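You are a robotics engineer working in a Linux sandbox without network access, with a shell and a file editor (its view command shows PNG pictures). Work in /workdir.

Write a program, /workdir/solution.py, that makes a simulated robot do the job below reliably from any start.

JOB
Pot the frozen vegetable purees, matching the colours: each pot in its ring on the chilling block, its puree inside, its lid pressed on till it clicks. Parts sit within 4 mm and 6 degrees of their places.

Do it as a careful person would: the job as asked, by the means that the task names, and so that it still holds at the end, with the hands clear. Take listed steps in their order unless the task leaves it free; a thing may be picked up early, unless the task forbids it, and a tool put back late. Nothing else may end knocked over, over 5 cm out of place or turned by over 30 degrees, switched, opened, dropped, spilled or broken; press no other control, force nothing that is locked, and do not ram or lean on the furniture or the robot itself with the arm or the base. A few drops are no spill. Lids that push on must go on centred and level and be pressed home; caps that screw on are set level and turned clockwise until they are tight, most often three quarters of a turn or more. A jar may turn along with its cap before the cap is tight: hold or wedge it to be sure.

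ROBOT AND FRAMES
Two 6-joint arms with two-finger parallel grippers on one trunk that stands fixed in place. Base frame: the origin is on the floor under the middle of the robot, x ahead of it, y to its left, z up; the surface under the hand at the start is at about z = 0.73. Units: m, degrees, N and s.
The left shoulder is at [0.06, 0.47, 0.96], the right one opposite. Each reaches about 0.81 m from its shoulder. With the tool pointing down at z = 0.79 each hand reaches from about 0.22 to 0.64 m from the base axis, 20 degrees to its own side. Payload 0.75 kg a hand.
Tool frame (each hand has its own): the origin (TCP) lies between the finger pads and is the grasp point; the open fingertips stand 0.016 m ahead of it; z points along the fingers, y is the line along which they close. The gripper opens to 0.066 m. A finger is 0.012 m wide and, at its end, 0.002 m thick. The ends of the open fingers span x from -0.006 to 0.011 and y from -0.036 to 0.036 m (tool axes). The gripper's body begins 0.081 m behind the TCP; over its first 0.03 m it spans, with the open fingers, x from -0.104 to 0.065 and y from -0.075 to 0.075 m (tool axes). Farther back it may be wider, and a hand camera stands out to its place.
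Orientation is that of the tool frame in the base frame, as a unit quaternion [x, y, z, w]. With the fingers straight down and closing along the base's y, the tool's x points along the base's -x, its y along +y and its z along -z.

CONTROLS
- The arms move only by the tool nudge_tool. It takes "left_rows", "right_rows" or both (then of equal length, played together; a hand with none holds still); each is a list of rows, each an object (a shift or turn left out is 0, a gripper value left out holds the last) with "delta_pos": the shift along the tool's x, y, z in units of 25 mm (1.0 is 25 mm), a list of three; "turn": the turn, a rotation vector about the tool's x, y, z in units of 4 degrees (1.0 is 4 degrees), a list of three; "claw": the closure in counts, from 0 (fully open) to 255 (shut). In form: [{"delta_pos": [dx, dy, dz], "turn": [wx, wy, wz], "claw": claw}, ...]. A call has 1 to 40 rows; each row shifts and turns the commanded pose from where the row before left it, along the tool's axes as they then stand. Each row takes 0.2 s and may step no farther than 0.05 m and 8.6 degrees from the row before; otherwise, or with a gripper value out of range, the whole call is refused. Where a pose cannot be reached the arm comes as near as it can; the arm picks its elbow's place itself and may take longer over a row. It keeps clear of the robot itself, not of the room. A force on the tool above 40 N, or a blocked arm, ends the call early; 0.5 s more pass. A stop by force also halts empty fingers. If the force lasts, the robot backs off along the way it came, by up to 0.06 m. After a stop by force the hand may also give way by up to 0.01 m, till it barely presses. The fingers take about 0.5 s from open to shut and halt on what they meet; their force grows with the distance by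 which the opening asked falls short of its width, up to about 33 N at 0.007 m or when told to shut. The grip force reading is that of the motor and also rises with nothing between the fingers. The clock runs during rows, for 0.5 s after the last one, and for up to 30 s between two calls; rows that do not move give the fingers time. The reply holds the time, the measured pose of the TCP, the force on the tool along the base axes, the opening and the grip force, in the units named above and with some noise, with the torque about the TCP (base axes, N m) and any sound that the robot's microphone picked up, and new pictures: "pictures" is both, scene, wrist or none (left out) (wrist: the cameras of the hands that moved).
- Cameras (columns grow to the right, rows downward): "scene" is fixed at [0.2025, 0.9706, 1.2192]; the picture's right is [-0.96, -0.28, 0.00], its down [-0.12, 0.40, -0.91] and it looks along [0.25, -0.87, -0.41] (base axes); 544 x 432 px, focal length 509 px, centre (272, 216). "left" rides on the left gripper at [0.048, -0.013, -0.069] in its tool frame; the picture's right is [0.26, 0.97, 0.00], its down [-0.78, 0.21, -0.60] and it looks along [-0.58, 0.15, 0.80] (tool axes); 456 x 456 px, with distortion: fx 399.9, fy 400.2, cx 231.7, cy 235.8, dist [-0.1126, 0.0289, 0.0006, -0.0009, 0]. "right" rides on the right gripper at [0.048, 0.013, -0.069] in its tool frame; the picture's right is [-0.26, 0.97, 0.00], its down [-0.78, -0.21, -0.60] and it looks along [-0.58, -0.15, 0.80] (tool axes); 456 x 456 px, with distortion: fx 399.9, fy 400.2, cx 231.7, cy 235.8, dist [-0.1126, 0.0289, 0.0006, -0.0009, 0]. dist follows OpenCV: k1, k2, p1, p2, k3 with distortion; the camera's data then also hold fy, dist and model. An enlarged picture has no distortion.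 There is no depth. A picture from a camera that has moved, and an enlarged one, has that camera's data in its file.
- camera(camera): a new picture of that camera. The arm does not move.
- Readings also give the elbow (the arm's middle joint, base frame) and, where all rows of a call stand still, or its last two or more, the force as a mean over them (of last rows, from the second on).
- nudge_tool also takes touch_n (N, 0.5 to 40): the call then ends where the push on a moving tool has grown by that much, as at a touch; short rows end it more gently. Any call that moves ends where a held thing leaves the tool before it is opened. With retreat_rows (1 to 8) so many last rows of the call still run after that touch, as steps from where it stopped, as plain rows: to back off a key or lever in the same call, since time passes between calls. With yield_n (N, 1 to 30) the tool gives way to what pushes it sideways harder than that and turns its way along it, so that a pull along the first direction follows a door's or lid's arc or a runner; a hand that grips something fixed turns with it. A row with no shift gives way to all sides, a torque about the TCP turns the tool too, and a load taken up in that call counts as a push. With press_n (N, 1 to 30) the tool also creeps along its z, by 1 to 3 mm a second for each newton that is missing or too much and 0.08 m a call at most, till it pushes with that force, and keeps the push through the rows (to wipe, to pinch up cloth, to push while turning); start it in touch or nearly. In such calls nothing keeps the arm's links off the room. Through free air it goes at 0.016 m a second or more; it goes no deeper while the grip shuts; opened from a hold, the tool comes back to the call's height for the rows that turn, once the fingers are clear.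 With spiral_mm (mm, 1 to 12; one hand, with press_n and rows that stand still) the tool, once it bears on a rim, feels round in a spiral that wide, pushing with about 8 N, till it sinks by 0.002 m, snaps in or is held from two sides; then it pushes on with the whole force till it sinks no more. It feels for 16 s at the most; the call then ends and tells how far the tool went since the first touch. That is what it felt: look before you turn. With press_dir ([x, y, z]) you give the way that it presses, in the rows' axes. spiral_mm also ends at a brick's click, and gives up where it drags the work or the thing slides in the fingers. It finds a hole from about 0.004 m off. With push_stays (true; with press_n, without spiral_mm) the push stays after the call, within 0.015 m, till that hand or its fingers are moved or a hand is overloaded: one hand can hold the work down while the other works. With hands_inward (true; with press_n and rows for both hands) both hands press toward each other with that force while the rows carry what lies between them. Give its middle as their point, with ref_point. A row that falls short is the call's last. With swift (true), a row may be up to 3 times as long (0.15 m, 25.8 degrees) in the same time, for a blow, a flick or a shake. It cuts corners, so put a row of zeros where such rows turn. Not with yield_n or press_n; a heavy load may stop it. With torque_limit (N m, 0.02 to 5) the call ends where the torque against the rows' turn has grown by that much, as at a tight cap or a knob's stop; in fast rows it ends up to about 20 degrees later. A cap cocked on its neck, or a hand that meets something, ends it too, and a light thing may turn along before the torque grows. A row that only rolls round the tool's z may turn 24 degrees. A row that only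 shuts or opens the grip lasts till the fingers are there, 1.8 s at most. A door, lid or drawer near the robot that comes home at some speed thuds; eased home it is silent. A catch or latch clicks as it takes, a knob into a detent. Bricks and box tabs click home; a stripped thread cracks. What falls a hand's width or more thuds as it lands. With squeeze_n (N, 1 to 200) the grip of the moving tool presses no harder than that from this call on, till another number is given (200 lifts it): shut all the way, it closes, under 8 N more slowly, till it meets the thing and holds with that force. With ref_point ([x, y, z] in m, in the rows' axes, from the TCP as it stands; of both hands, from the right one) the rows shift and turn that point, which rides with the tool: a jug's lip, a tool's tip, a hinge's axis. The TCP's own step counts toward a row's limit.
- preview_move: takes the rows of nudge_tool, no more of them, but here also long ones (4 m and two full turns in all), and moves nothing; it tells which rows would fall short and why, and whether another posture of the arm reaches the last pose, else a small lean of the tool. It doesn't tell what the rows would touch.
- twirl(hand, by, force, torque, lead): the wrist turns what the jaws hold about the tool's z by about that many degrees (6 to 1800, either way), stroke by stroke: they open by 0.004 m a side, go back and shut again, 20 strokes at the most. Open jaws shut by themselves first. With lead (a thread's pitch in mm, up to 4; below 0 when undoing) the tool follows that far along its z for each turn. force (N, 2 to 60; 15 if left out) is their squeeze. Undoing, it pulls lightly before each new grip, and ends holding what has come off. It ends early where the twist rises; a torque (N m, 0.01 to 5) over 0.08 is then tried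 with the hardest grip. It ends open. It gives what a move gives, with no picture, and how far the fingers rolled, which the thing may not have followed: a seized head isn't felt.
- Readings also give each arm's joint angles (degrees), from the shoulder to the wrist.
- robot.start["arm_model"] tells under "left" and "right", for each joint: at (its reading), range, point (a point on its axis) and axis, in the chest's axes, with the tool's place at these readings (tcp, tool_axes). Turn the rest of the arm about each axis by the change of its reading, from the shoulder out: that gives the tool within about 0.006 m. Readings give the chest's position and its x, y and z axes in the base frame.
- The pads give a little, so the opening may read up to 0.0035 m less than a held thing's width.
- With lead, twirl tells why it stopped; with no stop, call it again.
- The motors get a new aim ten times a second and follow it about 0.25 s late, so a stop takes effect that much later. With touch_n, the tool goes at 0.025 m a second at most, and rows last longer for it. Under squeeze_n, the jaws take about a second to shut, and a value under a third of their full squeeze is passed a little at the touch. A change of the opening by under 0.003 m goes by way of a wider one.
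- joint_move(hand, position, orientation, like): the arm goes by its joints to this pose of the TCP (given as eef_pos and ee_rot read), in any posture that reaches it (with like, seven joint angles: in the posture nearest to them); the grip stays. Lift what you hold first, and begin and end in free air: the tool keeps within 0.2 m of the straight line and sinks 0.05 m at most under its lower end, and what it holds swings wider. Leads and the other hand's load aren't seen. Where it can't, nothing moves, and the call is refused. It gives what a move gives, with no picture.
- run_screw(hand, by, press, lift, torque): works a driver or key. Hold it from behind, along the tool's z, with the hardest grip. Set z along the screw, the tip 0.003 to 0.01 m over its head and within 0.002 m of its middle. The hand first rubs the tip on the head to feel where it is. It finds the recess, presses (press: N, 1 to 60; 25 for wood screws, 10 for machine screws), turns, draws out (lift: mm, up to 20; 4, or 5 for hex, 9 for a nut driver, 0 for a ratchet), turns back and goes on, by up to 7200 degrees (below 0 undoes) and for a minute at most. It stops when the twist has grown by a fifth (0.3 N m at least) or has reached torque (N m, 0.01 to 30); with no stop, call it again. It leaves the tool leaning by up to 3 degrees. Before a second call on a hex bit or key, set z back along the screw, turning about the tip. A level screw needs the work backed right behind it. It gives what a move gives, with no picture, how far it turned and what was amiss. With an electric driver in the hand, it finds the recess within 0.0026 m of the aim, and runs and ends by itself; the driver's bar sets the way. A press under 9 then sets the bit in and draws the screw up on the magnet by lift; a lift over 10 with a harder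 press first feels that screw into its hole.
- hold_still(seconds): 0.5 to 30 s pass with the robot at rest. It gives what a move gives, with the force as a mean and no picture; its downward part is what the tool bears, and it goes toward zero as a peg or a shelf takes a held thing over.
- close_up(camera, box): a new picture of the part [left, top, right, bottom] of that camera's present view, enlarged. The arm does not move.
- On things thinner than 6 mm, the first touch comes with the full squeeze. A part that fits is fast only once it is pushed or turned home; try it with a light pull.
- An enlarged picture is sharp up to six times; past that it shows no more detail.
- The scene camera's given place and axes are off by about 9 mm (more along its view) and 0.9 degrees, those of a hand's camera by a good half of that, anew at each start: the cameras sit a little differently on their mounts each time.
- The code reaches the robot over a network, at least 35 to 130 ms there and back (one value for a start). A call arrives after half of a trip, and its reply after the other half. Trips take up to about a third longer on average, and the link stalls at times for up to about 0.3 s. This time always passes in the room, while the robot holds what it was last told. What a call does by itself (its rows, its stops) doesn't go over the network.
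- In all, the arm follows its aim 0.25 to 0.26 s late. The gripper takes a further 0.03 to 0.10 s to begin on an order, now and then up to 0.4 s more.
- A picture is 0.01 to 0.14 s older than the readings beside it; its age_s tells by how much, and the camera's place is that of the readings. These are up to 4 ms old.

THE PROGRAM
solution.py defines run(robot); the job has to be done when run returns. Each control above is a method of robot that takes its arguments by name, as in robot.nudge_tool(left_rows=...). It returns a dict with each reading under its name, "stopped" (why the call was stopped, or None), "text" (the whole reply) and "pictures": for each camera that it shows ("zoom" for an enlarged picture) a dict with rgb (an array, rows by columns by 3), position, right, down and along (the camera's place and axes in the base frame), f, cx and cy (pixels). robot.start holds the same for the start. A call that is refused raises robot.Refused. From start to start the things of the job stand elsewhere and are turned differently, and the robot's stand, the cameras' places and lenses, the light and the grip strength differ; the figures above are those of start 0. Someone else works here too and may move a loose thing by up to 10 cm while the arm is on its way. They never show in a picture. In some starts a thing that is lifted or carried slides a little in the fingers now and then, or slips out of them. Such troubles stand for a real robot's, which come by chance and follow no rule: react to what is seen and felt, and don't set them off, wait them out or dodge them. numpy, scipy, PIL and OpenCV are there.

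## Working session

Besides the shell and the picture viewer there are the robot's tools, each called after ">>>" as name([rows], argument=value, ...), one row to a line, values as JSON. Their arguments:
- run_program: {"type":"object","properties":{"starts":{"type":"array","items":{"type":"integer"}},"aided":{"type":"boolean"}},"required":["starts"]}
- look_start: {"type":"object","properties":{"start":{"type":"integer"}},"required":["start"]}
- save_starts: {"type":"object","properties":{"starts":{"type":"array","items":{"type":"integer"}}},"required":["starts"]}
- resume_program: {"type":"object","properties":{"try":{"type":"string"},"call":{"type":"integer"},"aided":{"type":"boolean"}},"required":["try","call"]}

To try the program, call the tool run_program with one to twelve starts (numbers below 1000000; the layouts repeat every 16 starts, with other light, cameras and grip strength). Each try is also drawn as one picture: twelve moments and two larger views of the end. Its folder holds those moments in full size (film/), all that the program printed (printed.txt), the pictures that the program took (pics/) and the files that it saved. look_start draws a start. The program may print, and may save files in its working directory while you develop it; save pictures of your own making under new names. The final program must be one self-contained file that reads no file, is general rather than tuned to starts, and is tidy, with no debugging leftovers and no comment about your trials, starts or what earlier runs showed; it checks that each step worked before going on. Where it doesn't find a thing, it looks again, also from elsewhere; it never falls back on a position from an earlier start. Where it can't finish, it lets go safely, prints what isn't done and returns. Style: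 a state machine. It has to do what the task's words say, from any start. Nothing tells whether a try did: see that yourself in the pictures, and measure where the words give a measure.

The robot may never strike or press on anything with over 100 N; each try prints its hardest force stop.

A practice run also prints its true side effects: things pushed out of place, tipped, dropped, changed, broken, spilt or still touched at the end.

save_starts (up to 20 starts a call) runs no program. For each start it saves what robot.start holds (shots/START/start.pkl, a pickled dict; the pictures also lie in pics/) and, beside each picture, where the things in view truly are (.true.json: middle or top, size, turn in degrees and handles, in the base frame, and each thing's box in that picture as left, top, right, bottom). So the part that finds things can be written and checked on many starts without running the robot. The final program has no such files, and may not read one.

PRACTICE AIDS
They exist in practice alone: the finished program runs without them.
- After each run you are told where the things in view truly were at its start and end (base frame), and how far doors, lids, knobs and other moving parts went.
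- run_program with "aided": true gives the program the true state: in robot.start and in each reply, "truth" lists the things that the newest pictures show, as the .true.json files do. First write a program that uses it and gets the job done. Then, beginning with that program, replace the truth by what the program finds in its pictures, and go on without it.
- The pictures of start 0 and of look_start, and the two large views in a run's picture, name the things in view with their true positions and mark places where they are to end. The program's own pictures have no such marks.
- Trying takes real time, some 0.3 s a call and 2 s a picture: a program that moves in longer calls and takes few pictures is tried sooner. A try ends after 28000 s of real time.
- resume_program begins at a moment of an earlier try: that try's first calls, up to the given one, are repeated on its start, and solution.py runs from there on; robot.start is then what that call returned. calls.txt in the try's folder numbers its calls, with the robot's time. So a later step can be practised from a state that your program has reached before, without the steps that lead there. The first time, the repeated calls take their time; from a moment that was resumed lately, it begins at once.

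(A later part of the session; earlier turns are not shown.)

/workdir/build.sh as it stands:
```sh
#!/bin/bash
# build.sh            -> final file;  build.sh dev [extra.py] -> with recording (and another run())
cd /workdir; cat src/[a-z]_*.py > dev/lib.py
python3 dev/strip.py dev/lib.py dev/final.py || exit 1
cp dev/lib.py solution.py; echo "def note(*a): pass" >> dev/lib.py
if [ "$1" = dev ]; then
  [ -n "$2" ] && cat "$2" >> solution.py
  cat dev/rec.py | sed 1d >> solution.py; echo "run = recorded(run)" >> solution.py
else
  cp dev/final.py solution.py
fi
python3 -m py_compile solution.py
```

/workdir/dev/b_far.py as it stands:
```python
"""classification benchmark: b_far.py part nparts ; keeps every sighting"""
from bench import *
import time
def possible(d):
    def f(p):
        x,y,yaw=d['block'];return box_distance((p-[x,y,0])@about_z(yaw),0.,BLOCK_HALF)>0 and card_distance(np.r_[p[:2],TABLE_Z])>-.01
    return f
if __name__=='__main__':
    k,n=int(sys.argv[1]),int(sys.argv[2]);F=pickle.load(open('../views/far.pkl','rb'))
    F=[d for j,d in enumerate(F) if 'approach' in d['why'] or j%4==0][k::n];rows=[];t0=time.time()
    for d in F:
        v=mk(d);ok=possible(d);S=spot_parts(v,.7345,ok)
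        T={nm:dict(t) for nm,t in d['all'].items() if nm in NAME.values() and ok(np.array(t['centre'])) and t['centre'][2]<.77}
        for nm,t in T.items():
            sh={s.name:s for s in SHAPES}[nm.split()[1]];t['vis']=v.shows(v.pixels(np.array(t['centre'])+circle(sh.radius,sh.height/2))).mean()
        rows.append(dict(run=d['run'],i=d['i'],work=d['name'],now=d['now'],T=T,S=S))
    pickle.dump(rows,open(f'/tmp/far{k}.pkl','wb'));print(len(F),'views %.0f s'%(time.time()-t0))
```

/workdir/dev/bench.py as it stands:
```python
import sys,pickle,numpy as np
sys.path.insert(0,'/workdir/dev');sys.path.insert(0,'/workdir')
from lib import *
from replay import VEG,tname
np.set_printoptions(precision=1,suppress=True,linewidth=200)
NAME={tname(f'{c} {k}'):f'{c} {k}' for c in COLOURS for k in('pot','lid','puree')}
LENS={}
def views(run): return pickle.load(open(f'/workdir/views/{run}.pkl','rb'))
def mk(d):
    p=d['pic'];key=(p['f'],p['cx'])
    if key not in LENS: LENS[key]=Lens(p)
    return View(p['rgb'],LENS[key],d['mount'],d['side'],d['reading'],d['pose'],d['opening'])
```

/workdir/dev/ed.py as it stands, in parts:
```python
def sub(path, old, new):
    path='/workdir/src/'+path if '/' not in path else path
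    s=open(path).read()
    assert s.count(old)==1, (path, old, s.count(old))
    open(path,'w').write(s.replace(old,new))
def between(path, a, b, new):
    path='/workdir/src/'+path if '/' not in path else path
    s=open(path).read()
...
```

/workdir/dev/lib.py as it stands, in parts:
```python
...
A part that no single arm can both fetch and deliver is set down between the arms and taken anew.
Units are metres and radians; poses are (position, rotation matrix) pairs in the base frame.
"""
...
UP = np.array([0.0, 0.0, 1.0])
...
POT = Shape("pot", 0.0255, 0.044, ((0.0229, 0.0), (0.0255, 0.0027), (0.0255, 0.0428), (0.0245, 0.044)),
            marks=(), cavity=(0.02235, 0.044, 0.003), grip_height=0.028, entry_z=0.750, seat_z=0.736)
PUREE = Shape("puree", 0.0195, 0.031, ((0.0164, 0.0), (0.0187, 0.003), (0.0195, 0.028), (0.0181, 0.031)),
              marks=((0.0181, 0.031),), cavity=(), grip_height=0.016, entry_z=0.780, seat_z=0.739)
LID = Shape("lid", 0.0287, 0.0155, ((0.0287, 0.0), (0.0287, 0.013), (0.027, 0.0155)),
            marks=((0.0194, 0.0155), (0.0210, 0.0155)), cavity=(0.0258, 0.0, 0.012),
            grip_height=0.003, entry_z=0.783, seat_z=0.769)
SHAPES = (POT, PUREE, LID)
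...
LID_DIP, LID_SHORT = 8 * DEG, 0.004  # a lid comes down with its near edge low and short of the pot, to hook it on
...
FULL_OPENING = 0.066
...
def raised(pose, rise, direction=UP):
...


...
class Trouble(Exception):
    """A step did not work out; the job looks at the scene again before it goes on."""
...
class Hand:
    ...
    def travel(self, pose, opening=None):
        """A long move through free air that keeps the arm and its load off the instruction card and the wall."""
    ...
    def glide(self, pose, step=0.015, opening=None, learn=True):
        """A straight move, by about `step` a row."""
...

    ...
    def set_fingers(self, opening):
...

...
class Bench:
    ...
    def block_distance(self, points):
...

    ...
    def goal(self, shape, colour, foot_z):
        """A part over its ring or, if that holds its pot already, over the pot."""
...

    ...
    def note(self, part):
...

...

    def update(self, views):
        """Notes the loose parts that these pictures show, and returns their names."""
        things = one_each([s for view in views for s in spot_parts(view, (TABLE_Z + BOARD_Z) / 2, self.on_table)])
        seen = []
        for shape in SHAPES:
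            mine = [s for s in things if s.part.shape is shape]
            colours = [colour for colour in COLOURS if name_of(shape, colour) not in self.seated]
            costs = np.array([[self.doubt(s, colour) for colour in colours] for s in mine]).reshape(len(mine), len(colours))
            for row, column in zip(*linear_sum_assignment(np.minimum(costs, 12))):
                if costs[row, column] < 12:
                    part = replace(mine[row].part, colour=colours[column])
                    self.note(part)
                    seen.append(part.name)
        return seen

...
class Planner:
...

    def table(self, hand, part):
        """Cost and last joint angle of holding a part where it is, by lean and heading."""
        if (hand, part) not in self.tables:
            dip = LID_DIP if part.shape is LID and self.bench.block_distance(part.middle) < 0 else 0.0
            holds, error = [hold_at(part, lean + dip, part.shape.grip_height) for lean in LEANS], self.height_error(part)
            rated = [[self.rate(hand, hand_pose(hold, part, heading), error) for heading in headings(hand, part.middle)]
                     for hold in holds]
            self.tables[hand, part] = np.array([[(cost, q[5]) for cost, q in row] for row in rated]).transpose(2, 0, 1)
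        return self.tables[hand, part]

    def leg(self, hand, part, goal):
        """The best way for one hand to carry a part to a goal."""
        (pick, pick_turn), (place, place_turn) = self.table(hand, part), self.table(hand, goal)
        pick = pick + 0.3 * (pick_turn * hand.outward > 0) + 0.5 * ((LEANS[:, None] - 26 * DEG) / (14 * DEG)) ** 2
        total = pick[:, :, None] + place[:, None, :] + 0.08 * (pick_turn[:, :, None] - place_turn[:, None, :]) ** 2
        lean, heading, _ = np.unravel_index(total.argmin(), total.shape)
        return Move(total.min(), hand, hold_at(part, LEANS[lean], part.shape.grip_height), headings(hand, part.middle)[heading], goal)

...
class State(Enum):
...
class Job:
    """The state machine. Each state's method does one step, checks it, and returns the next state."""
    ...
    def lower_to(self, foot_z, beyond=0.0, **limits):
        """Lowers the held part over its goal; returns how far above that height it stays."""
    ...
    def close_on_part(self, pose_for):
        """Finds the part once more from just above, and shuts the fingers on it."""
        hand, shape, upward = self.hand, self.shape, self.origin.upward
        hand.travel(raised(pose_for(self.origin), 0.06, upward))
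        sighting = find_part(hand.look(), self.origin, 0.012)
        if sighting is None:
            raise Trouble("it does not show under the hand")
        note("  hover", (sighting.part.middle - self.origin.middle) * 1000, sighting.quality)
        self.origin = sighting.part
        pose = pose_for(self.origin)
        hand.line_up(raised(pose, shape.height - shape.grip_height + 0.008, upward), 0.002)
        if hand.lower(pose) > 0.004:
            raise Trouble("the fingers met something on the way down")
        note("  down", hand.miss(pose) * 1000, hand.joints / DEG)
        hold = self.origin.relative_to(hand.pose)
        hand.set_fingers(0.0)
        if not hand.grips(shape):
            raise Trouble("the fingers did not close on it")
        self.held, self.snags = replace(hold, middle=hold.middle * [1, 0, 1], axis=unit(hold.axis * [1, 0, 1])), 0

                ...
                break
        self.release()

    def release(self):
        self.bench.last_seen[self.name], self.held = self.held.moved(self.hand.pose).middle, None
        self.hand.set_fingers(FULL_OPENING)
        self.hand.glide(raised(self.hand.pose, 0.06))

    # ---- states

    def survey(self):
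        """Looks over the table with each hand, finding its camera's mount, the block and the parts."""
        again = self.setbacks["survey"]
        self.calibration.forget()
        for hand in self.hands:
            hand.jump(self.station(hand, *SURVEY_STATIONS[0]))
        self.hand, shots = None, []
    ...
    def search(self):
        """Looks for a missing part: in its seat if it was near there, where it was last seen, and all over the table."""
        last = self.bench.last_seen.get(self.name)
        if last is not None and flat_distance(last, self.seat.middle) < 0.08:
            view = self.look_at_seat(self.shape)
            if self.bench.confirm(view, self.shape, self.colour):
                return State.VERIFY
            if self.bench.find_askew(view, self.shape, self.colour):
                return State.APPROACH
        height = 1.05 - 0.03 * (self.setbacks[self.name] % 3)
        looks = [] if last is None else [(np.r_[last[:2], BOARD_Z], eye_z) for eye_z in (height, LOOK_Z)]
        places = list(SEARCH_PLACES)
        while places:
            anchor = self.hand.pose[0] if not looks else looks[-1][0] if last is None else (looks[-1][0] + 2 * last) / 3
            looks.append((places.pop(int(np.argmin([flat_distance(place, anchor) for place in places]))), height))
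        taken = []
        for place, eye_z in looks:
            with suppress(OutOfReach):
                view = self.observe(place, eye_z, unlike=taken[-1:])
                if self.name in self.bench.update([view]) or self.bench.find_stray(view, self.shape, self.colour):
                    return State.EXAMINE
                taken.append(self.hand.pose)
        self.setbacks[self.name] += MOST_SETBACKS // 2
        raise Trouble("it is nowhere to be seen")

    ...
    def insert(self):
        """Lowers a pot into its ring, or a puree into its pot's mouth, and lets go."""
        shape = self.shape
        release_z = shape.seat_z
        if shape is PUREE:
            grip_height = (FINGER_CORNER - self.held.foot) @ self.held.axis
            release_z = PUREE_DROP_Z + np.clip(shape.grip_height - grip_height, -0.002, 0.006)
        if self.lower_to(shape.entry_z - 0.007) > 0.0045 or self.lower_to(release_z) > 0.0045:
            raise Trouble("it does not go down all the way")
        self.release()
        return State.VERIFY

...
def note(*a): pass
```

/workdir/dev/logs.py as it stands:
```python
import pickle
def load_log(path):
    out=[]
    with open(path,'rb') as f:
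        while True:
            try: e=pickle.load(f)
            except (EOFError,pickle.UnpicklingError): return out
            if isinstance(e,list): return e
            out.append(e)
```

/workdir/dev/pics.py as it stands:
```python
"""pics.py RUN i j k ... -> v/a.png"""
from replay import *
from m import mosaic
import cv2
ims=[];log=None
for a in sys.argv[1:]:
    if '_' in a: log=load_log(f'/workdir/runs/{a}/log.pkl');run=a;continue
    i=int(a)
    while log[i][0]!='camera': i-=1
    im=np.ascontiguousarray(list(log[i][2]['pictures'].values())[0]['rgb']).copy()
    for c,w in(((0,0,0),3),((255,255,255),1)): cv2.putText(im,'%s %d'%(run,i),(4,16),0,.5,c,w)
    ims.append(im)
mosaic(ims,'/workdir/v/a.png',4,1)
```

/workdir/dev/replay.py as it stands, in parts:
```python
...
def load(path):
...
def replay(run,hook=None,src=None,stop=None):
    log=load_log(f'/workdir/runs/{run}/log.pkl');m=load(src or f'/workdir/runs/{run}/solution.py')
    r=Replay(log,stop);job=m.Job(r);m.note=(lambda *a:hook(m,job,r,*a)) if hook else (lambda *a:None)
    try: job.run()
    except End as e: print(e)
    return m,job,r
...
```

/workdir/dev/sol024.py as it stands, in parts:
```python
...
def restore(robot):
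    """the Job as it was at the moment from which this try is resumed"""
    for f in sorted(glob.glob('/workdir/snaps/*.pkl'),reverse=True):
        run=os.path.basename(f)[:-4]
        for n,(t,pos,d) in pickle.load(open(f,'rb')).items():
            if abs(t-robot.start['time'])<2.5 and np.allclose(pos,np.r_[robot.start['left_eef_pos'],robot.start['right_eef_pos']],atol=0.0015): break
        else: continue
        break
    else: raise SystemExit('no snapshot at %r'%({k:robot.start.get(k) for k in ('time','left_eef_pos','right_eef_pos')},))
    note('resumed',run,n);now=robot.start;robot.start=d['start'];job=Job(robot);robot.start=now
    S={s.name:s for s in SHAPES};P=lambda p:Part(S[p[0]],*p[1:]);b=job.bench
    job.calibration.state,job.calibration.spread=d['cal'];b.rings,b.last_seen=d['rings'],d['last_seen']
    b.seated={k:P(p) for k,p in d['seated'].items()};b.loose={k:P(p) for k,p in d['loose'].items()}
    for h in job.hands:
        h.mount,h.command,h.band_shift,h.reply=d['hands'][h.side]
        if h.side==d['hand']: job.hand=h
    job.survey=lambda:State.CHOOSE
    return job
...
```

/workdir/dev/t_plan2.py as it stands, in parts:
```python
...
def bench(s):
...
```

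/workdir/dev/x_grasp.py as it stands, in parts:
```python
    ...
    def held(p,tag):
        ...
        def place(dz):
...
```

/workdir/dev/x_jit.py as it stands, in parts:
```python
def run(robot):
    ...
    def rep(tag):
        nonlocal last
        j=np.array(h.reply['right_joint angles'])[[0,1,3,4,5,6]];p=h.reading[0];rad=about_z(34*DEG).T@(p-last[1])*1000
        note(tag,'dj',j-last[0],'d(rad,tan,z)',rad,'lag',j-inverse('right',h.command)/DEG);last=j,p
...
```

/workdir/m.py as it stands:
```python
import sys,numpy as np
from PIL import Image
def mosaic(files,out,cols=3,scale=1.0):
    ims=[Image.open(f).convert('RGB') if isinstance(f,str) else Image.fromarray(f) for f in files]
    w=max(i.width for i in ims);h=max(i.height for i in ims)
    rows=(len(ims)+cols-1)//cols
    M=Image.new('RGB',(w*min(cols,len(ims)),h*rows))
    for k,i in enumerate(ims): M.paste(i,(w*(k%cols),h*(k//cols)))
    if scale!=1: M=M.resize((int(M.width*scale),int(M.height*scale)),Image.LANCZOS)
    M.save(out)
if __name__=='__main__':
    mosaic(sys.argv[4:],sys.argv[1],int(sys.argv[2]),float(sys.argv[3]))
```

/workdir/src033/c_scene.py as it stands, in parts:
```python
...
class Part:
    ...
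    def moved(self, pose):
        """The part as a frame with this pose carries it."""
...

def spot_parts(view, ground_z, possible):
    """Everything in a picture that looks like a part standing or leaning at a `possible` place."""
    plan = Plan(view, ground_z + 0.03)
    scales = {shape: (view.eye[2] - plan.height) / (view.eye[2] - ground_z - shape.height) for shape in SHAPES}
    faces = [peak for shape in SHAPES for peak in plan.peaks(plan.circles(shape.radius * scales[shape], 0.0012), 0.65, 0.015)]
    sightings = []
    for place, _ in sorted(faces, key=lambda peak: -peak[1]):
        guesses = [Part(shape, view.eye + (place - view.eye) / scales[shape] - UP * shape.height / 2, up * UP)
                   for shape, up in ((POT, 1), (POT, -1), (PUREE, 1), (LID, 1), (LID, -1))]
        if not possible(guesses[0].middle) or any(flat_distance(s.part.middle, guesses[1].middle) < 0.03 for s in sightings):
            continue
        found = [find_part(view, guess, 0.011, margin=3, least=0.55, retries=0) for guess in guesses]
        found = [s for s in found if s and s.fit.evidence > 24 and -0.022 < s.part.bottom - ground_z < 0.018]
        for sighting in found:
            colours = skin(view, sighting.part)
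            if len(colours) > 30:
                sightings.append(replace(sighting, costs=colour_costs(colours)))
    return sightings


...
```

View /workdir/v/a.png

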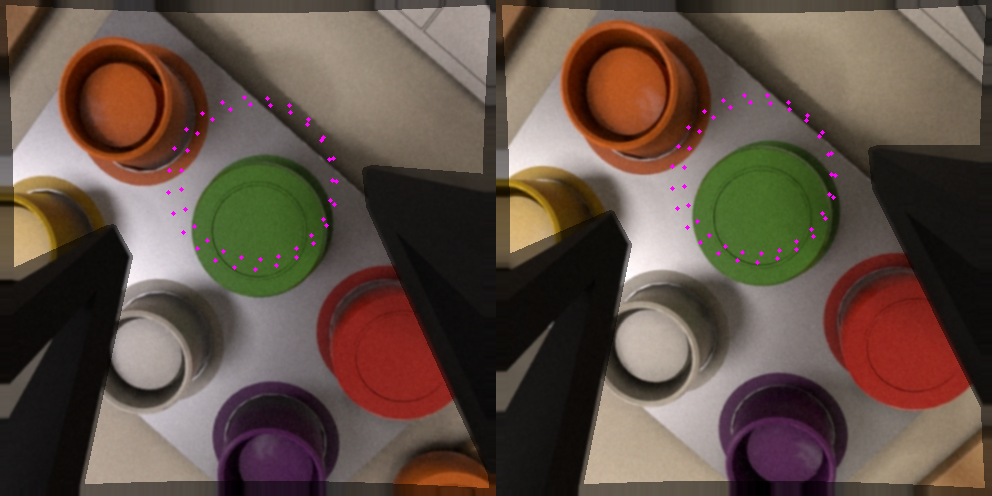

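```bash
cd /workdir/dev; python3 pics.py 033_start90 499 501 505 508; python3 - <<'E'
from replay import *
for run,call in (('033_start90',501),('033_start97',460)):
    log=load_log(f'/workdir/runs/{run}/log.pkl')
    for i in range(call-3,call+8):
        n,k,r=log[i]
        if n=='camera':
            p=r['pictures']['right'];print(i,{k:v for k,v in p.items() if k in('position','age_s','along')},[k for k in r if k!='pictures'][:4])
        else: print(i,n,r['time'],r['right_eef_pos'],r['right_joint angles'],r['right_force'],r['stopped'],r['text'][-200:].replace('\n',' ') if i==call-1 else '')
E
```

```text
498 nudge_tool 913.9 [0.5467, -0.0405, 0.8654] [39.0, 43.0, 0.0, 70.9, 17.6, 27.6, 153.2] [8.0, 6.2, -3.0] None 
499 {'position': array([ 0.55, -0.05,  0.95]), 'along': array([-0.06,  0.15, -0.99]), 'age_s': 0.034} ['stopped', 'text', 'taken']
500 nudge_tool 916.6 [0.5654, -0.0166, 0.8306] [40.2, 71.0, 0.0, 16.6, 6.2, 70.0, 163.1] [5.1, 3.4, -1.9] None bow: [0.2918, -0.2749, 1.0017] right joints allow a turn about the tool's z of: [10.0, -330.0] chest position: [0.0001, -0.0001, 0.9602] chest axes: [[1.0, 0.0, 0.0], [0.0, 1.0, 0.0], [0.0, 0.0, 1.0]]
501 {'position': array([ 0.59, -0.01,  0.91]), 'along': array([-0.24, -0.09, -0.97]), 'age_s': 0.024} ['stopped', 'text', 'taken']
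502 nudge_tool 918.2 [0.5653, -0.0172, 0.8639] [40.2, 68.3, 0.0, 15.9, 6.0, 72.5, 163.6] [6.3, 4.8, -2.3] None 
503 joint_move 919.0 [0.5614, -0.0213, 0.8561] [40.2, 69.1, 0.0, 15.3, 5.8, 74.3, 163.7] [-3.2, -3.0, 0.5] None 
504 nudge_tool 922.1 [0.5635, -0.0485, 0.8672] [31.8, 50.5, 0.0, 56.4, 38.6, 48.2, 114.6] [9.2, 5.6, -1.8] None 
505 {'position': array([ 0.57, -0.06,  0.95]), 'along': array([-0.12,  0.13, -0.98]), 'age_s': 0.027} ['stopped', 'text', 'taken']
506 nudge_tool 931.5 [0.5565, -0.0275, 0.8521] [43.1, 56.2, 0.0, 42.6, -5.5, 55.8, -46.1] [-8.9, -7.1, 1.0] None 
507 nudge_tool 936.9 [0.5678, -0.0057, 0.8467] [49.1, 62.2, 0.0, 36.1, -29.5, 54.8, -131.8] [2.9, 2.8, 2.1] None 
508 {'position': array([ 0.56, -0.02,  0.93]), 'along': array([ 0.02,  0.12, -0.99]), 'age_s': 0.023} ['stopped', 'text', 'taken']
457 nudge_tool 844.4 [0.5452, -0.0321, 0.8644] [40.0, 43.9, 0.0, 69.0, 14.5, 28.4, 158.3] [7.5, 6.6, -2.0] None 
458 {'position': array([ 0.55, -0.05,  0.95]), 'along': array([-0.07,  0.15, -0.99]), 'age_s': 0.026} ['stopped', 'text', 'taken']
459 nudge_tool 846.9 [0.5633, -0.0105, 0.8327] [41.4, 71.3, 0.0, 15.7, 3.6, 69.8, 167.3] [3.4, 2.6, -1.8] None t_elbow: [0.2871, -0.2692, 1.0] right joints allow a turn about the tool's z of: [0.0, -340.0] chest position: [-0.0001, 0.0001, 0.9601] chest axes: [[1.0, 0.0, 0.0], [0.0, 1.0, 0.0], [0.0, 0.0, 1.0]]
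460 {'position': array([ 0.58, -0.  ,  0.92]), 'along': array([-0.23, -0.09, -0.97]), 'age_s': 0.034} ['stopped', 'text', 'taken']
461 nudge_tool 848.5 [0.5633, -0.0105, 0.8722] [41.4, 68.8, 0.0, 13.5, 3.4, 73.1, 168.0] [-1.7, -2.3, 0.8] None 
462 joint_move 849.3 [0.5578, -0.0157, 0.8476] [41.4, 70.5, 0.0, 13.8, 3.3, 74.3, 168.3] [2.8, 2.2, -2.7] None 
463 nudge_tool 852.1 [0.5596, -0.041, 0.8627] [33.2, 51.3, 0.0, 54.8, 35.0, 48.4, 120.0] [10.3, 6.8, -2.1] None 
464 {'position': array([ 0.57, -0.05,  0.95]), 'along': array([-0.14,  0.1 , -0.99]), 'age_s': 0.04} ['stopped', 'text', 'taken']
465 nudge_tool 861.5 [0.5535, -0.0218, 0.8497] [44.2, 56.7, 0.0, 42.4, -8.1, 55.4, -41.7] [-9.3, -9.1, -0.4] None 
466 nudge_tool 866.9 [0.5609, -0.0026, 0.8429] [50.2, 62.5, 0.0, 36.3, -31.2, 55.6, -128.0] [-7.7, -10.7, 1.3] None 
467 {'position': array([ 0.56, -0.01,  0.93]), 'along': array([ 0.02,  0.12, -0.99]), 'age_s': 0.023} ['stopped', 'text', 'taken']
```

View /workdir/v/a.png

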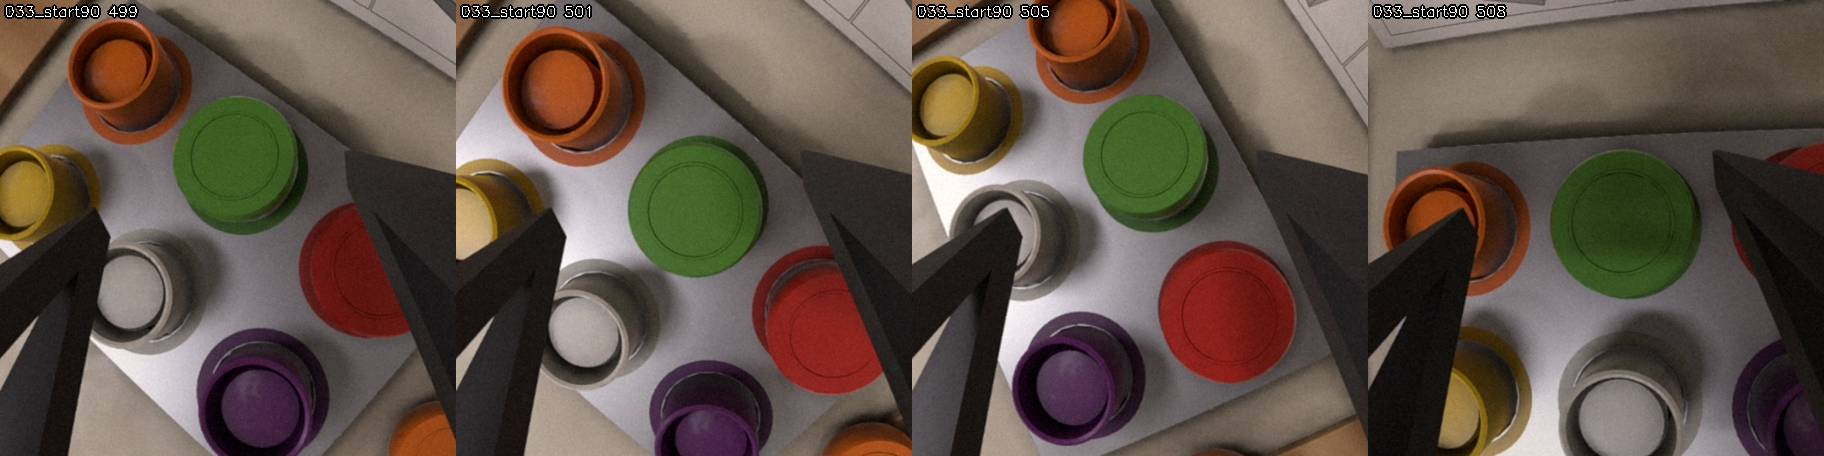

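```bash
cd /workdir/dev; cat ed.py; python3 - <<'E'
from ed import *
sub(G,"""        if self.lower_to(shape.entry_z - 0.007) > 0.0045 or self.lower_to(release_z) > 0.0045:
            raise Trouble("it does not go down all the way")
""","""        for foot_z in (max(shape.entry_z - 0.007, release_z), release_z):
            if self.lower_to(foot_z) > 0.0045:
                raise Trouble("it does not go down all the way")
""")
between(G,"    def release(self):","    # ---- states",'''    def release(self):
        """Opens the fingers and lifts the hand; fingertips that are caught in a pot's mouth first let go of that."""
        hand = self.hand
        self.bench.last_seen[self.name], self.held = self.held.moved(hand.pose).middle, None
        hand.set_fingers(FULL_OPENING)
        if hand.opening < 2 * POT.radius:
            note("!!! caught", hand.opening)
            hand.set_fingers(hand.opening - 0.006)
        hand.glide(raised(hand.pose, 0.06))

''')
sub(G,"hand.travel(raised(pose_for(self.origin), 0.06, upward))","hand.travel(raised(pose_for(self.origin), 0.06, upward), FULL_OPENING)")
sub(G,"if self.name in self.bench.update([view]) or self.bench.find_stray","if self.name in self.bench.update([view], fallen=True) or self.bench.find_stray")
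sub(C,'''def spot_parts(view, ground_z, possible):
    """Everything in a picture that looks like a part standing or leaning at a `possible` place."""
''','''def spot_parts(view, ground_z, possible, fallen):
    """Everything in a picture that looks like a part standing or leaning at a `possible` place; if `fallen`, either way up."""
    kinds = [(shape, 1) for shape in SHAPES] + [(POT, -1), (LID, -1)] * fallen
''')
sub(C,"""up * UP)
                   for shape, up in ((POT, 1), (POT, -1), (PUREE, 1), (LID, 1), (LID, -1))]""","""up * UP)
                   for shape, up in kinds]""")
sub(E,"def update(self, views):","def update(self, views, fallen=False):")
sub(E,"self.on_table)])","self.on_table, fallen)])")
sub(F,'''    def table(self, hand, part):
        """Cost and last joint angle of holding a part where it is, by lean and heading."""
        if (hand, part) not in self.tables:
            dip = LID_DIP if part.shape is LID and self.bench.block_distance(part.middle) < 0 else 0.0
''','''    def table(self, hand, part, dip=0.0):
        """Cost and last joint angle of holding a part where it is, by lean and heading."""
        if (hand, part) not in self.tables:
''')
sub(F,'''        (pick, pick_turn), (place, place_turn) = self.table(hand, part), self.table(hand, goal)
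''','''        hooks_on = goal.shape is LID and goal is not part and self.bench.block_distance(goal.middle) < 0
        (pick, pick_turn), (place, place_turn) = self.table(hand, part), self.table(hand, goal, LID_DIP * hooks_on)
''')
E
cd ..; git diff --no-index --stat src033 src; diff src025/c_scene.py src/c_scene.py | grep -n -A22 'def spot_parts' | head -60; sed -n '/^def spot_parts/,/^def find_fallen/p' src025/c_scene.py | head -24
```

```text
def sub(path, old, new):
    path='/workdir/src/'+path if '/' not in path else path
    s=open(path).read()
    assert s.count(old)==1, (path, old, s.count(old))
    open(path,'w').write(s.replace(old,new))
def between(path, a, b, new):
    path='/workdir/src/'+path if '/' not in path else path
    s=open(path).read()
    i=s.index(a); j=s.index(b,i) if b else len(s)
    open(path,'w').write(s[:i]+new+s[j:])
A,B,C,D,E,F,G='a_base.py b_view.py c_scene.py d_hand.py e_bench.py f_plan.py g_job.py'.split()
78:< def spot_parts(view, ground_z, possible):
79-<     """Everything in a picture that looks like a part standing or leaning at a `possible` place."""
80----
81:> def spot_parts(view, ground_z, possible, fallen):
82->     """Everything in a picture that looks like a part standing or leaning at a `possible` place; if `fallen`, either way up."""
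83->     kinds = [(shape, 1) for shape in SHAPES] + [(POT, -1), (LID, -1)] * fallen
84-288c315
85-<                    for shape, up in ((POT, 1), (PUREE, 1), (LID, 1), (LID, -1))]
86----
87->                    for shape, up in kinds]
88-297a325,367
89-> 
90-> 
91-> def find_fallen(view, like, ground_z):
92->     """The best sighting, in any attitude, of a part like this one that shows about where its face would."""
93->     def guess(axis):
94->         part = replace(like, axis=axis)
95->         part = part.shifted(UP * (ground_z - part.bottom))
96->         ray = like.face - view.eye
97->         return part.shifted(view.eye + ray * (part.face[2] - view.eye[2]) / ray[2] - part.face)
98-> 
99->     plan = Plan(view, like.face[2], like.face, 0.015 + 2.6 * like.shape.radius)
100->     lying = [max((plan.slide(guess(axis), 0.015) for axis in quarter), key=lambda item: item[0])[1]
101->              for quarter in np.split(circle(1.0, count=36), 4)]
102->     found = [find_part(view, part, 0.012, margin=0, least=0.6, retries=0) for part in (guess(UP), guess(-UP), *lying)]
103->     found = [s for s in found if s and s.fit.evidence > 24 and abs(s.part.bottom - ground_z) < 0.02 and has_colour(view, s.part)]
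def spot_parts(view, ground_z, possible):
    """Everything in a picture that looks like a part standing or leaning at a `possible` place."""
    plan = Plan(view, ground_z + 0.03)
    scales = {shape: (view.eye[2] - plan.height) / (view.eye[2] - ground_z - shape.height) for shape in SHAPES}
    faces = [peak for shape in SHAPES for peak in plan.peaks(plan.circles(shape.radius * scales[shape], 0.0012), 0.65, 0.015)]
    sightings = []
    for place, _ in sorted(faces, key=lambda peak: -peak[1]):
        guesses = [Part(shape, view.eye + (place - view.eye) / scales[shape] - UP * shape.height / 2, up * UP)
                   for shape, up in ((POT, 1), (PUREE, 1), (LID, 1), (LID, -1))]
        if not possible(guesses[0].middle) or any(flat_distance(s.part.middle, guesses[1].middle) < 0.03 for s in sightings):
            continue
        found = [find_part(view, guess, 0.011, margin=3, least=0.55, retries=0) for guess in guesses]
        found = [s for s in found if s and s.fit.evidence > 24 and -0.022 < s.part.bottom - ground_z < 0.018]
        for sighting in found:
            colours = skin(view, sighting.part)
            if len(colours) > 30:
                sightings.append(replace(sighting, costs=colour_costs(colours)))
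    return sightings


def one_each(sightings):
    """Merges the sightings of each thing into the one that shows best, with the colour that all speak for."""
    groups = []
    for sighting in sorted(sightings, key=lambda s: -s.fit.evidence):bash: git: command not found
```

```bash
cd /workdir; grep -n -i -E 'upside|axis\[2\]|tilt >' src025/*.py | cut -c1-170; python3 - <<'E'
import glob,json
t=[]
for f in glob.glob('/workdir/shots/*/*scene*.true.json')+glob.glob('/workdir/shots/*/pics/*.true.json'):
    d=json.load(open(f)); d=d if isinstance(d,list) else d.get('things',d)
    t+= [(x.get('tilt'),x['name']) for x in d if isinstance(x,dict) and 'tilt' in x]
print(len(t),sorted(t,key=lambda a:-a[0])[:5])
E
cat dev/b_surv.py | head -40; cat dev/x_one.py
```

```text
src025/c_scene.py:36:        return self.middle + self.axis * self.axis[2] * self.shape.height / 2
src025/c_scene.py:43:        return replace(self, axis=axis, middle=self.face - axis * axis[2] * self.shape.height / 2)
src025/c_scene.py:51:        level = UP * np.sign(self.axis[2])
src025/e_bench.py:147:        if part.tilt > 6 * DEG or abs(part.middle[2] - seat.middle[2]) > 0.005:
768 [(22, 'frozen pumpkin puree'), (22, 'frozen pumpkin puree'), (22, 'frozen pumpkin puree'), (20, 'frozen pumpkin puree'), (20, 'frozen pumpkin puree')]
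"""b_surv.py variant.py tag step : survey benchmark with a patched lib"""
import sys,importlib.util
spec=importlib.util.spec_from_file_location('lib',sys.argv[1]);lib=importlib.util.module_from_spec(spec);sys.modules['lib']=lib;spec.loader.exec_module(lib)
from bench import *
import glob,time
from collections import Counter
from b_far import possible
step=int(sys.argv[3]);t0=time.time();SH={s.name:s for s in SHAPES}
tot=Counter();hit=Counter();wrong=[];miss=[];tilt=[];per=Counter()
for f in sorted(glob.glob('/workdir/views/surv_*.pkl'))[int(sys.argv[4]) if sys.argv[4:] else 0::step]:
    R=pickle.load(open(f,'rb'));ok=possible(R);T={NAME[nm]:t for nm,t in R['T'].items() if nm in NAME};ALL=[]
    for j,d in enumerate(R['views']):
        v=mk(d);S=spot_parts(v,.7345,ok);things=one_each(S);ALL+=S
        for nm,t in T.items():
            sh=SH[nm.split()[1]];c=np.array(t['centre']);vis=v.shows(v.pixels(Part(sh,c).body())).mean()
            s=[s for s in things if flat_distance(s.part.middle,c)<.025]
            good=bool(s) and s[0].part.shape is sh and s[0].part.axis[2]>0
            if s and not good: wrong.append((R['run'],j,nm,round(float(vis),2),s[0].part.shape.name,round(s[0].quality,2)))
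            if vis>.97:
                tot[sh.name]+=1;hit[sh.name]+=good
                if good: tilt.append((abs(s[0].part.settled().tilt/DEG-t['tilt'])>6,s[0].quality))
                else: miss.append((R['run'],j,nm))
    things=one_each(ALL)
    for nm,t in T.items():
        s=[s for s in things if flat_distance(s.part.middle,t['centre'])<.025]
        per['ok' if s and s[0].part.shape.name==nm.split()[1] and s[0].part.axis[2]>0 else 'bad']+=1
    per['extra']+=len(things)-18
print(sys.argv[2],{k:'%d/%d'%(tot[k]-hit[k],tot[k]) for k in tot},'wrong',len(wrong),'tiltbad/q',np.mean(tilt,0).round(3).tolist(),dict(per),'%.0f s'%(time.time()-t0))
pickle.dump(miss,open(f'/tmp/miss_{sys.argv[2]}.pkl','wb'));pickle.dump(wrong,open(f'/tmp/wrong_{sys.argv[2]}.pkl','wb'))


_choose = Job.choose
def _one(job):
    first = job.__dict__.setdefault("first", len(job.bench.seated))
    return State.DONE if len(job.bench.seated) > first else _choose(job)
Job.choose = _one
```

```bash
cd /workdir; (cat dev/x_one.py; cat <<'E'

def _deep(job):
    for z in (0.773, 0.766, 0.760):
        job.lower_to(z)
    job.release()
    return State.VERIFY
Job.insert = _deep
E
) > dev/x_deep.py; ./build.sh dev dev/x_deep.py; python3 -c "
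import pickle;print(sorted(pickle.load(open('snaps/033_start98.pkl','rb'))))"
```

```text
[43, 63, 92, 118, 140, 147, 174, 194, 216, 233, 259, 288, 293, 356, 413, 426, 436, 448, 475, 497, 520, 541, 625, 645, 680, 689, 724, 752, 822, 908]
```

>>> resume_program(try="033_start98", call=259)

```text
start 98: the program ran to its end; ended at 575 s after 34 calls; force stops 0; side effects: none; picture: runs/034_start98/film.png
truly, at the start (base frame, m): chilling block middle [0.554, 0.015, 0.74], turned -88.0 degrees; orange freezer pot middle [0.246, 0.306, 0.752], turned -13.0 degrees; frozen carrot puree middle [0.402, 0.035, 0.745], turned 12.0 degrees; green freezer pot middle [0.624, 0.52, 0.752], turned -95.0 degrees; frozen pea puree middle [0.338, -0.462, 0.745], turned 58.0 degrees; red freezer pot middle [0.514, 0.274, 0.761], turned 104.0 degrees; frozen tomato puree middle [0.637, 0.239, 0.754], turned 87.0 degrees; yellow freezer pot middle [0.639, 0.314, 0.761], turned 79.0 degrees; frozen pumpkin puree middle [0.519, 0.483, 0.745], turned 123.0 degrees; white freezer pot middle [0.748, 0.347, 0.752], turned -129.0 degrees; frozen potato puree middle [0.334, 0.021, 0.745], turned 21.0 degrees; purple freezer pot middle [0.368, 0.214, 0.756], turned -124.0 degrees; frozen beetroot puree middle [0.434, 0.414, 0.754], turned 97.0 degrees; orange pot lid middle [0.632, -0.557, 0.738], turned 91.0 degrees; green pot lid middle [0.399, -0.152, 0.743], turned 44.0 degrees; red pot lid middle [0.653, -0.405, 0.747], turned -114.0 degrees
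truly, at the end (base frame, m): chilling block middle [0.555, 0.015, 0.74], turned -88.0 degrees; orange freezer pot middle [0.594, 0.099, 0.758], turned 95.0 degrees; frozen carrot puree middle [0.402, 0.035, 0.745], turned 12.0 degrees; green freezer pot middle [0.597, 0.016, 0.758], turned -114.0 degrees; frozen pea puree middle [0.595, 0.013, 0.755], turned -24.0 degrees; red freezer pot middle [0.598, -0.067, 0.758], turned 45.0 degrees; frozen tomato puree middle [0.596, -0.066, 0.755], turned -24.0 degrees; yellow freezer pot middle [0.51, 0.097, 0.758], turned 58.0 degrees; frozen pumpkin puree middle [0.519, 0.483, 0.745], turned 123.0 degrees; white freezer pot middle [0.512, 0.014, 0.758], turned -167.0 degrees; frozen potato puree middle [0.334, 0.021, 0.745], turned 21.0 degrees; purple freezer pot middle [0.515, -0.068, 0.758], turned -49.0 degrees; frozen beetroot puree middle [0.434, 0.414, 0.754], turned 97.0 degrees; orange pot lid middle [0.632, -0.557, 0.738], turned 91.0 degrees; green pot lid middle [0.399, -0.152, 0.743], turned 44.0 degrees; red pot lid middle [0.653, -0.405, 0.747], turned -114.0 degrees
[34] !!! Not done: orange puree, purple puree, white puree, yellow puree, red lid, green lid, orange lid, purple lid, white lid, yellow lid | real 42 s, cpu 4 s, calls 34
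```

```bash
cd /workdir; cut -c1-150 runs/034_start98/notes.txt; cd dev; python3 - <<'E'
from replay import *
log=load_log('/workdir/runs/034_start98/log.pkl')
for i in range(20,len(log)):
    n,k,r=log[i]
    if n!='camera': print(i,n,r['right_eef_pos'],r['right_force'],r['right_opening'],r['right_grasp_force'],r.get('heard'),r['stopped'])
E
```

```text
[0] resumed 033_start98 259
[2] plan green puree [ 0.342 -0.46   0.744] [ 0.2 -0.6 -2.7] tilt 0.00 right 2.78 lean 42.00 144.12 True
[4]   hover [-2.   0.6 -6.1] 0.84
[7]   steps 3
[8]   down [ 2.7 -1.   1.8] [-11.   40.4 105.6  17.3  75.1  16.5]
[11]   hold [ 5.5  0.  -6.8] 0.59 1.00
[13]   hold [-0.129 -0.022 -0.505] 0.55 0.98
[13]   block 0.15 1.00 0.69 [-0.  -0.5  1. ]
[15]   hold [ 0.083  0.116 -0.083] 0.14 1.00
[15]   block 0.14 1.00 0.46 [-0.047 -0.061 -0.561]
[19]   steps 4
[19] lined [-0.984 -0.147 -0.402] [ 39.1  63.9  42.   17.   35.8 156.5]
[22] lower [-1.1  0.6 -1.3] [-4.2, -3.5, 2.1]
[23] lower [0.1 0.5 2.4] [-2.0, -2.1, 2.6]
[27] lower [ 2.8 -0.6  7.2] [-7.1, -4.9, 9.5]
[28] !!! caught 0.04
[32]   block 0.26 1.00 1.11 [ 0.076  0.039 -0.031]
[32]   pot [ 0.427 -0.889  0.417] 0.91
[32]   disc [0.93]
[34] !!! Not done: orange puree, purple puree, white puree, yellow puree, red lid, green lid, orange lid, purple lid, white lid, yellow lid
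20 nudge_tool [0.59, 0.0037, 0.8031] [-1.8, -3.2, 0.1] 0.037 32.9 None None
21 nudge_tool [0.5888, 0.0041, 0.7969] [-4.0, -5.1, 2.1] 0.037 32.7 None None
22 nudge_tool [0.5887, 0.0039, 0.792] [-4.2, -3.5, 2.1] 0.037 33.2 None None
23 nudge_tool [0.5893, 0.0047, 0.7886] [-2.0, -2.1, 2.6] 0.037 33.0 None None
24 nudge_tool [0.59, 0.0056, 0.7884] [-2.0, -2.2, 4.6] 0.037 33.2 None None
25 nudge_tool [0.5904, 0.0059, 0.7881] [-9.0, -7.1, 8.8] 0.037 33.4 None None
26 nudge_tool [0.5915, 0.0061, 0.7873] [-3.4, -1.5, 8.3] 0.037 32.7 None None
27 nudge_tool [0.5916, 0.0061, 0.7872] [-7.1, -4.9, 9.5] 0.037 33.0 None None
28 nudge_tool [0.5924, 0.0059, 0.7883] [-4.3, -3.7, 9.5] 0.0403 0.1 None None
29 nudge_tool [0.5922, 0.0053, 0.7862] [-2.1, -1.3, 9.3] 0.0325 0.3 None None
30 nudge_tool [0.5934, 0.0039, 0.8493] [-0.2, 0.7, -3.0] 0.0344 0.0 None None
31 nudge_tool [0.5819, -0.0328, 0.8765] [9.0, 8.1, -2.2] 0.0659 0.0 None None
33 nudge_tool [0.5172, -0.3727, 0.986] [4.8, 2.3, 0.4] 0.0659 0.1 None None
34 nudge_tool [0.3864, -0.5408, 1.0585] [3.2, -0.3, 0.7] 0.0659 0.1 None None
```

```bash
cd /workdir; ./build.sh; python3 dev/check.py dev/final.py; cat dev/check.py | head -40; cat dev/strip.py; wc solution.py; awk 'length>120{n++} END{print n, "over 120"}' solution.py; awk 'length>120{print NR": "$0}' solution.py
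```

```text
undefined set()
unused ['survey', 'choose', 'search', 'examine', 'turn_over', 'approach', 'grasp', 'carry', 'aim', 'insert', 'hook', 'press', 'set_aside', 'verify', 'recover', 'inspect']
unknown attrs {'camera', 'joint_move', 'nudge_tool', 'Refused'}
"""pyflakes-like check for undefined names"""
import ast,builtins,sys
src=open(sys.argv[1]).read();t=ast.parse(src)
names=set(dir(builtins))|{'note'}
for n in ast.walk(t):
    if isinstance(n,(ast.FunctionDef,ast.ClassDef)): names.add(n.name)
    elif isinstance(n,ast.arg): names.add(n.arg)
    elif isinstance(n,ast.Name) and isinstance(n.ctx,(ast.Store,ast.Del)): names.add(n.id)
    elif isinstance(n,ast.alias): names.add((n.asname or n.name).split('.')[0])
    elif isinstance(n,ast.ExceptHandler) and n.name: names.add(n.name)
used={n.id for n in ast.walk(t) if isinstance(n,ast.Name) and isinstance(n.ctx,ast.Load)}
print('undefined',used-names)
attrs={n.attr for n in ast.walk(t) if isinstance(n,ast.Attribute) and isinstance(n.ctx,ast.Load)}
top=[n.name for n in ast.walk(t) if isinstance(n,(ast.FunctionDef,ast.ClassDef))]+[x.id for n in t.body if isinstance(n,ast.Assign) for tt in n.targets for x in ast.walk(tt) if isinstance(x,ast.Name)]
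print('unused',[n for n in top if n not in used and n not in attrs and not n.startswith('__')])
import numpy,cv2
defined={n.attr for n in ast.walk(t) if isinstance(n,ast.Attribute) and isinstance(n.ctx,ast.Store)}|names
from scipy.spatial.transform import Rotation
known=set().union(*map(dir,(numpy,numpy.ndarray,numpy.linalg,cv2,list,dict,str,set,Rotation)))
print('unknown attrs',attrs-defined-known)
"""strip.py in out : the source without its note(...) statements"""
import ast,sys
src=open(sys.argv[1]).read();lines=src.split('\n');drop=set()
for n in ast.walk(ast.parse(src)):
    for body in (getattr(n,k,None) for k in('body','orelse','finalbody')):
        if isinstance(body,list):
            notes=[s for s in body if isinstance(s,ast.Expr) and isinstance(s.value,ast.Call) and isinstance(s.value.func,ast.Name) and s.value.func.id=='note']
            assert len(notes)<len(body) or not body,('only notes in a block',body[0].lineno)
            for s in notes: drop|=set(range(s.lineno-1,s.end_lineno))
out='\n'.join(l for i,l in enumerate(lines) if i not in drop);open(sys.argv[2],'w').write(out)
t=ast.parse(out)
for f in ast.walk(t):
    if isinstance(f,ast.FunctionDef):
        N=[n for n in ast.walk(f) if isinstance(n,ast.Name)]
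        un={n.id for n in N if isinstance(n.ctx,ast.Store)}-{n.id for n in N if isinstance(n.ctx,ast.Load)}-{'_'}
        if un: print('unused locals',f.name,un)
assert not any(isinstance(n,ast.Name) and n.id=='note' for n in ast.walk(t))
  2077  12006 101875 solution.py
38 over 120
300:         given = np.array([[picture["f"], 0, picture["cx"]], [0, picture.get("fy", picture["f"]), picture["cy"]], [0, 0, 1]])
616:     flared = low_radius + (high_radius - low_radius) * (eye[2] - low) / (high - low)  # its side, drawn out to the eye's height
700:     """Colours of the pixels that show the part's upper end and, if it lies or is a puree, whose top may glare, its side."""
759:         points, tangents = (piece @ frame.T for piece in joined(shape_curves(part.shape, (self.eye - part.foot) @ frame).values()))
810:     """Everything in a picture that looks like a part standing or leaning at a `possible` place; if `fallen`, either way up."""
814:     faces = [peak for shape in SHAPES for peak in plan.peaks(plan.circles(shape.radius * scales[shape], 0.0012), 0.65, 0.015)]
819:         if not possible(guesses[0].middle) or any(flat_distance(s.part.middle, guesses[1].middle) < 0.03 for s in sightings):
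842:     found = [s for s in found if s and s.fit.evidence > 24 and abs(s.part.bottom - ground_z) < 0.02 and has_colour(view, s.part)]
856:     """How strongly an enlarged picture speaks for the part as it is, and not with its ends swapped; 15 is convincing."""
861:         slid = [find_part(view, guess.shifted(nearer * to_eye), 0.004, least=-1, retries=3) for nearer in (-0.005, 0, 0.005)]
1002:         return View(rgb, self.lens, self.mount, self.side, reading, self.calibration.true_pose(self.side, reading), opening)
1278:         things = one_each([s for view in views for s in spot_parts(view, (TABLE_Z + BOARD_Z) / 2, self.on_table, fallen)])
1283:             costs = np.array([[self.doubt(s, colour) for colour in colours] for s in mine]).reshape(len(mine), len(colours))
1310:         found = [s for s in found if s and s.quality > 0.7 and is_free(s.part.middle) and card_distance(s.part.middle) > 0]
1319:         return sighting.costs[COLOURS.index(colour)] + (8 + 8 * elsewhere) * max(0.9 - sighting.quality, 0) + 6 * elsewhere
1334:             return seat if is_open and shape is PUREE and circle_support(view, seat.top, PUREE.marks[0][0]) > 0.68 else None
1374:     if not (waist < 110 and -60 < shoulder < 70.8 and 26 < elbow < 165 and roll < 160 and 9 < pitch < 115 and turn < 168):
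1401:         self.columns = np.array([[*part.middle[:2], part.shape.radius + 0.004 + np.sin(part.tilt) * part.shape.height / 2,
1410:         gaps = np.vstack([z - TABLE_Z, card_distance(points), wall_distance(points), np.maximum(x - PLATFORM_X, z - PLATFORM_Z),
1468:             holds, error = [hold_at(part, lean + dip, part.shape.grip_height) for lean in LEANS], self.height_error(part)
1481:         return Move(total.min(), hand, hold_at(part, LEANS[lean], part.shape.grip_height), headings(hand, part.middle)[heading], goal)
1489:             to_parts = min((flat_distance(place, other.middle) - other.shape.radius for other in self.others), default=1.0)
1503:         return direct if direct.cost < 6 else min((self.leg(hand, part, part) for hand in hands), key=lambda move: move.cost)
1529:         """Cost and tool axes for taking a fallen part, with the fingers pointing as much toward its foot as they can."""
1531:         tools = [leaning(heading, lean) for lean, heading in product(LEANS, along if part.lies else headings(hand, part.middle))]
1533:                   angle_between(tool[:, 2], -part.axis) / (5 * DEG) + 5 * abs(tool[:, 1] @ part.axis)) for tool in tools]
1674:         cost, way, hand = min(((*option(hand), hand) for hand in hands), key=lambda o: o[0] + 3 * (o[2] is not self.hand))
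1707:         sighting = find_part(view, expected, 0.003, margin, least=0.6) or find_part(view, expected, 0.015, margin, least=0.45)
1721:         """The hand's pose that has the held part over its goal, or so far beyond it, with its underside at this height."""
1789:             if not any([self.bench.find_block(hand.view(picture), not self.calibration.block.any()) for picture in pictures]):
1793:                 near = inverse(hand.side, (middle, leaning(bearing(hand.side, middle) + turn * DEG * hand.outward, 0.7)))
1816:         """Looks for a missing part: in its seat if it was near there, where it was last seen, and all over the table."""
1834:                 if self.name in self.bench.update([view], fallen=True) or self.bench.find_stray(view, self.shape, self.colour):
1857:         """Takes a fallen part and sets it down upright or, if one turn of the hand cannot do that, ready for another."""
1881:             view = self.observe(part.face, hands=[idea.hand], near=idea.hand.joints_for(hand_pose(idea.hold, part, idea.heading)))
1945:         """Hooks a lid's low edge over the rim and slips it on, as far as the pot can give way in its ring, and lets go."""
1972:         self.move = self.take_handiest(lambda hand: ((move := planner.leg(hand, self.origin, self.origin)).cost, move), self.hands)
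2013:                 return State.CENTRE if self.shape is LID and off_centre > CENTRED[self.centrings[self.name]] else State.CHOOSE
```

```bash
cd /workdir; ls runs | tail -3; diff -rq src src033; awk 'length>120{n++} END{print n, "over 120"}' solution.py; grep -c 'note(' solution.py
```

```text
033_start98
033_start99
034_start98
Files src/c_scene.py and src033/c_scene.py differ
Files src/e_bench.py and src033/e_bench.py differ
Files src/f_plan.py and src033/f_plan.py differ
Files src/g_job.py and src033/g_job.py differ
38 over 120
6
```

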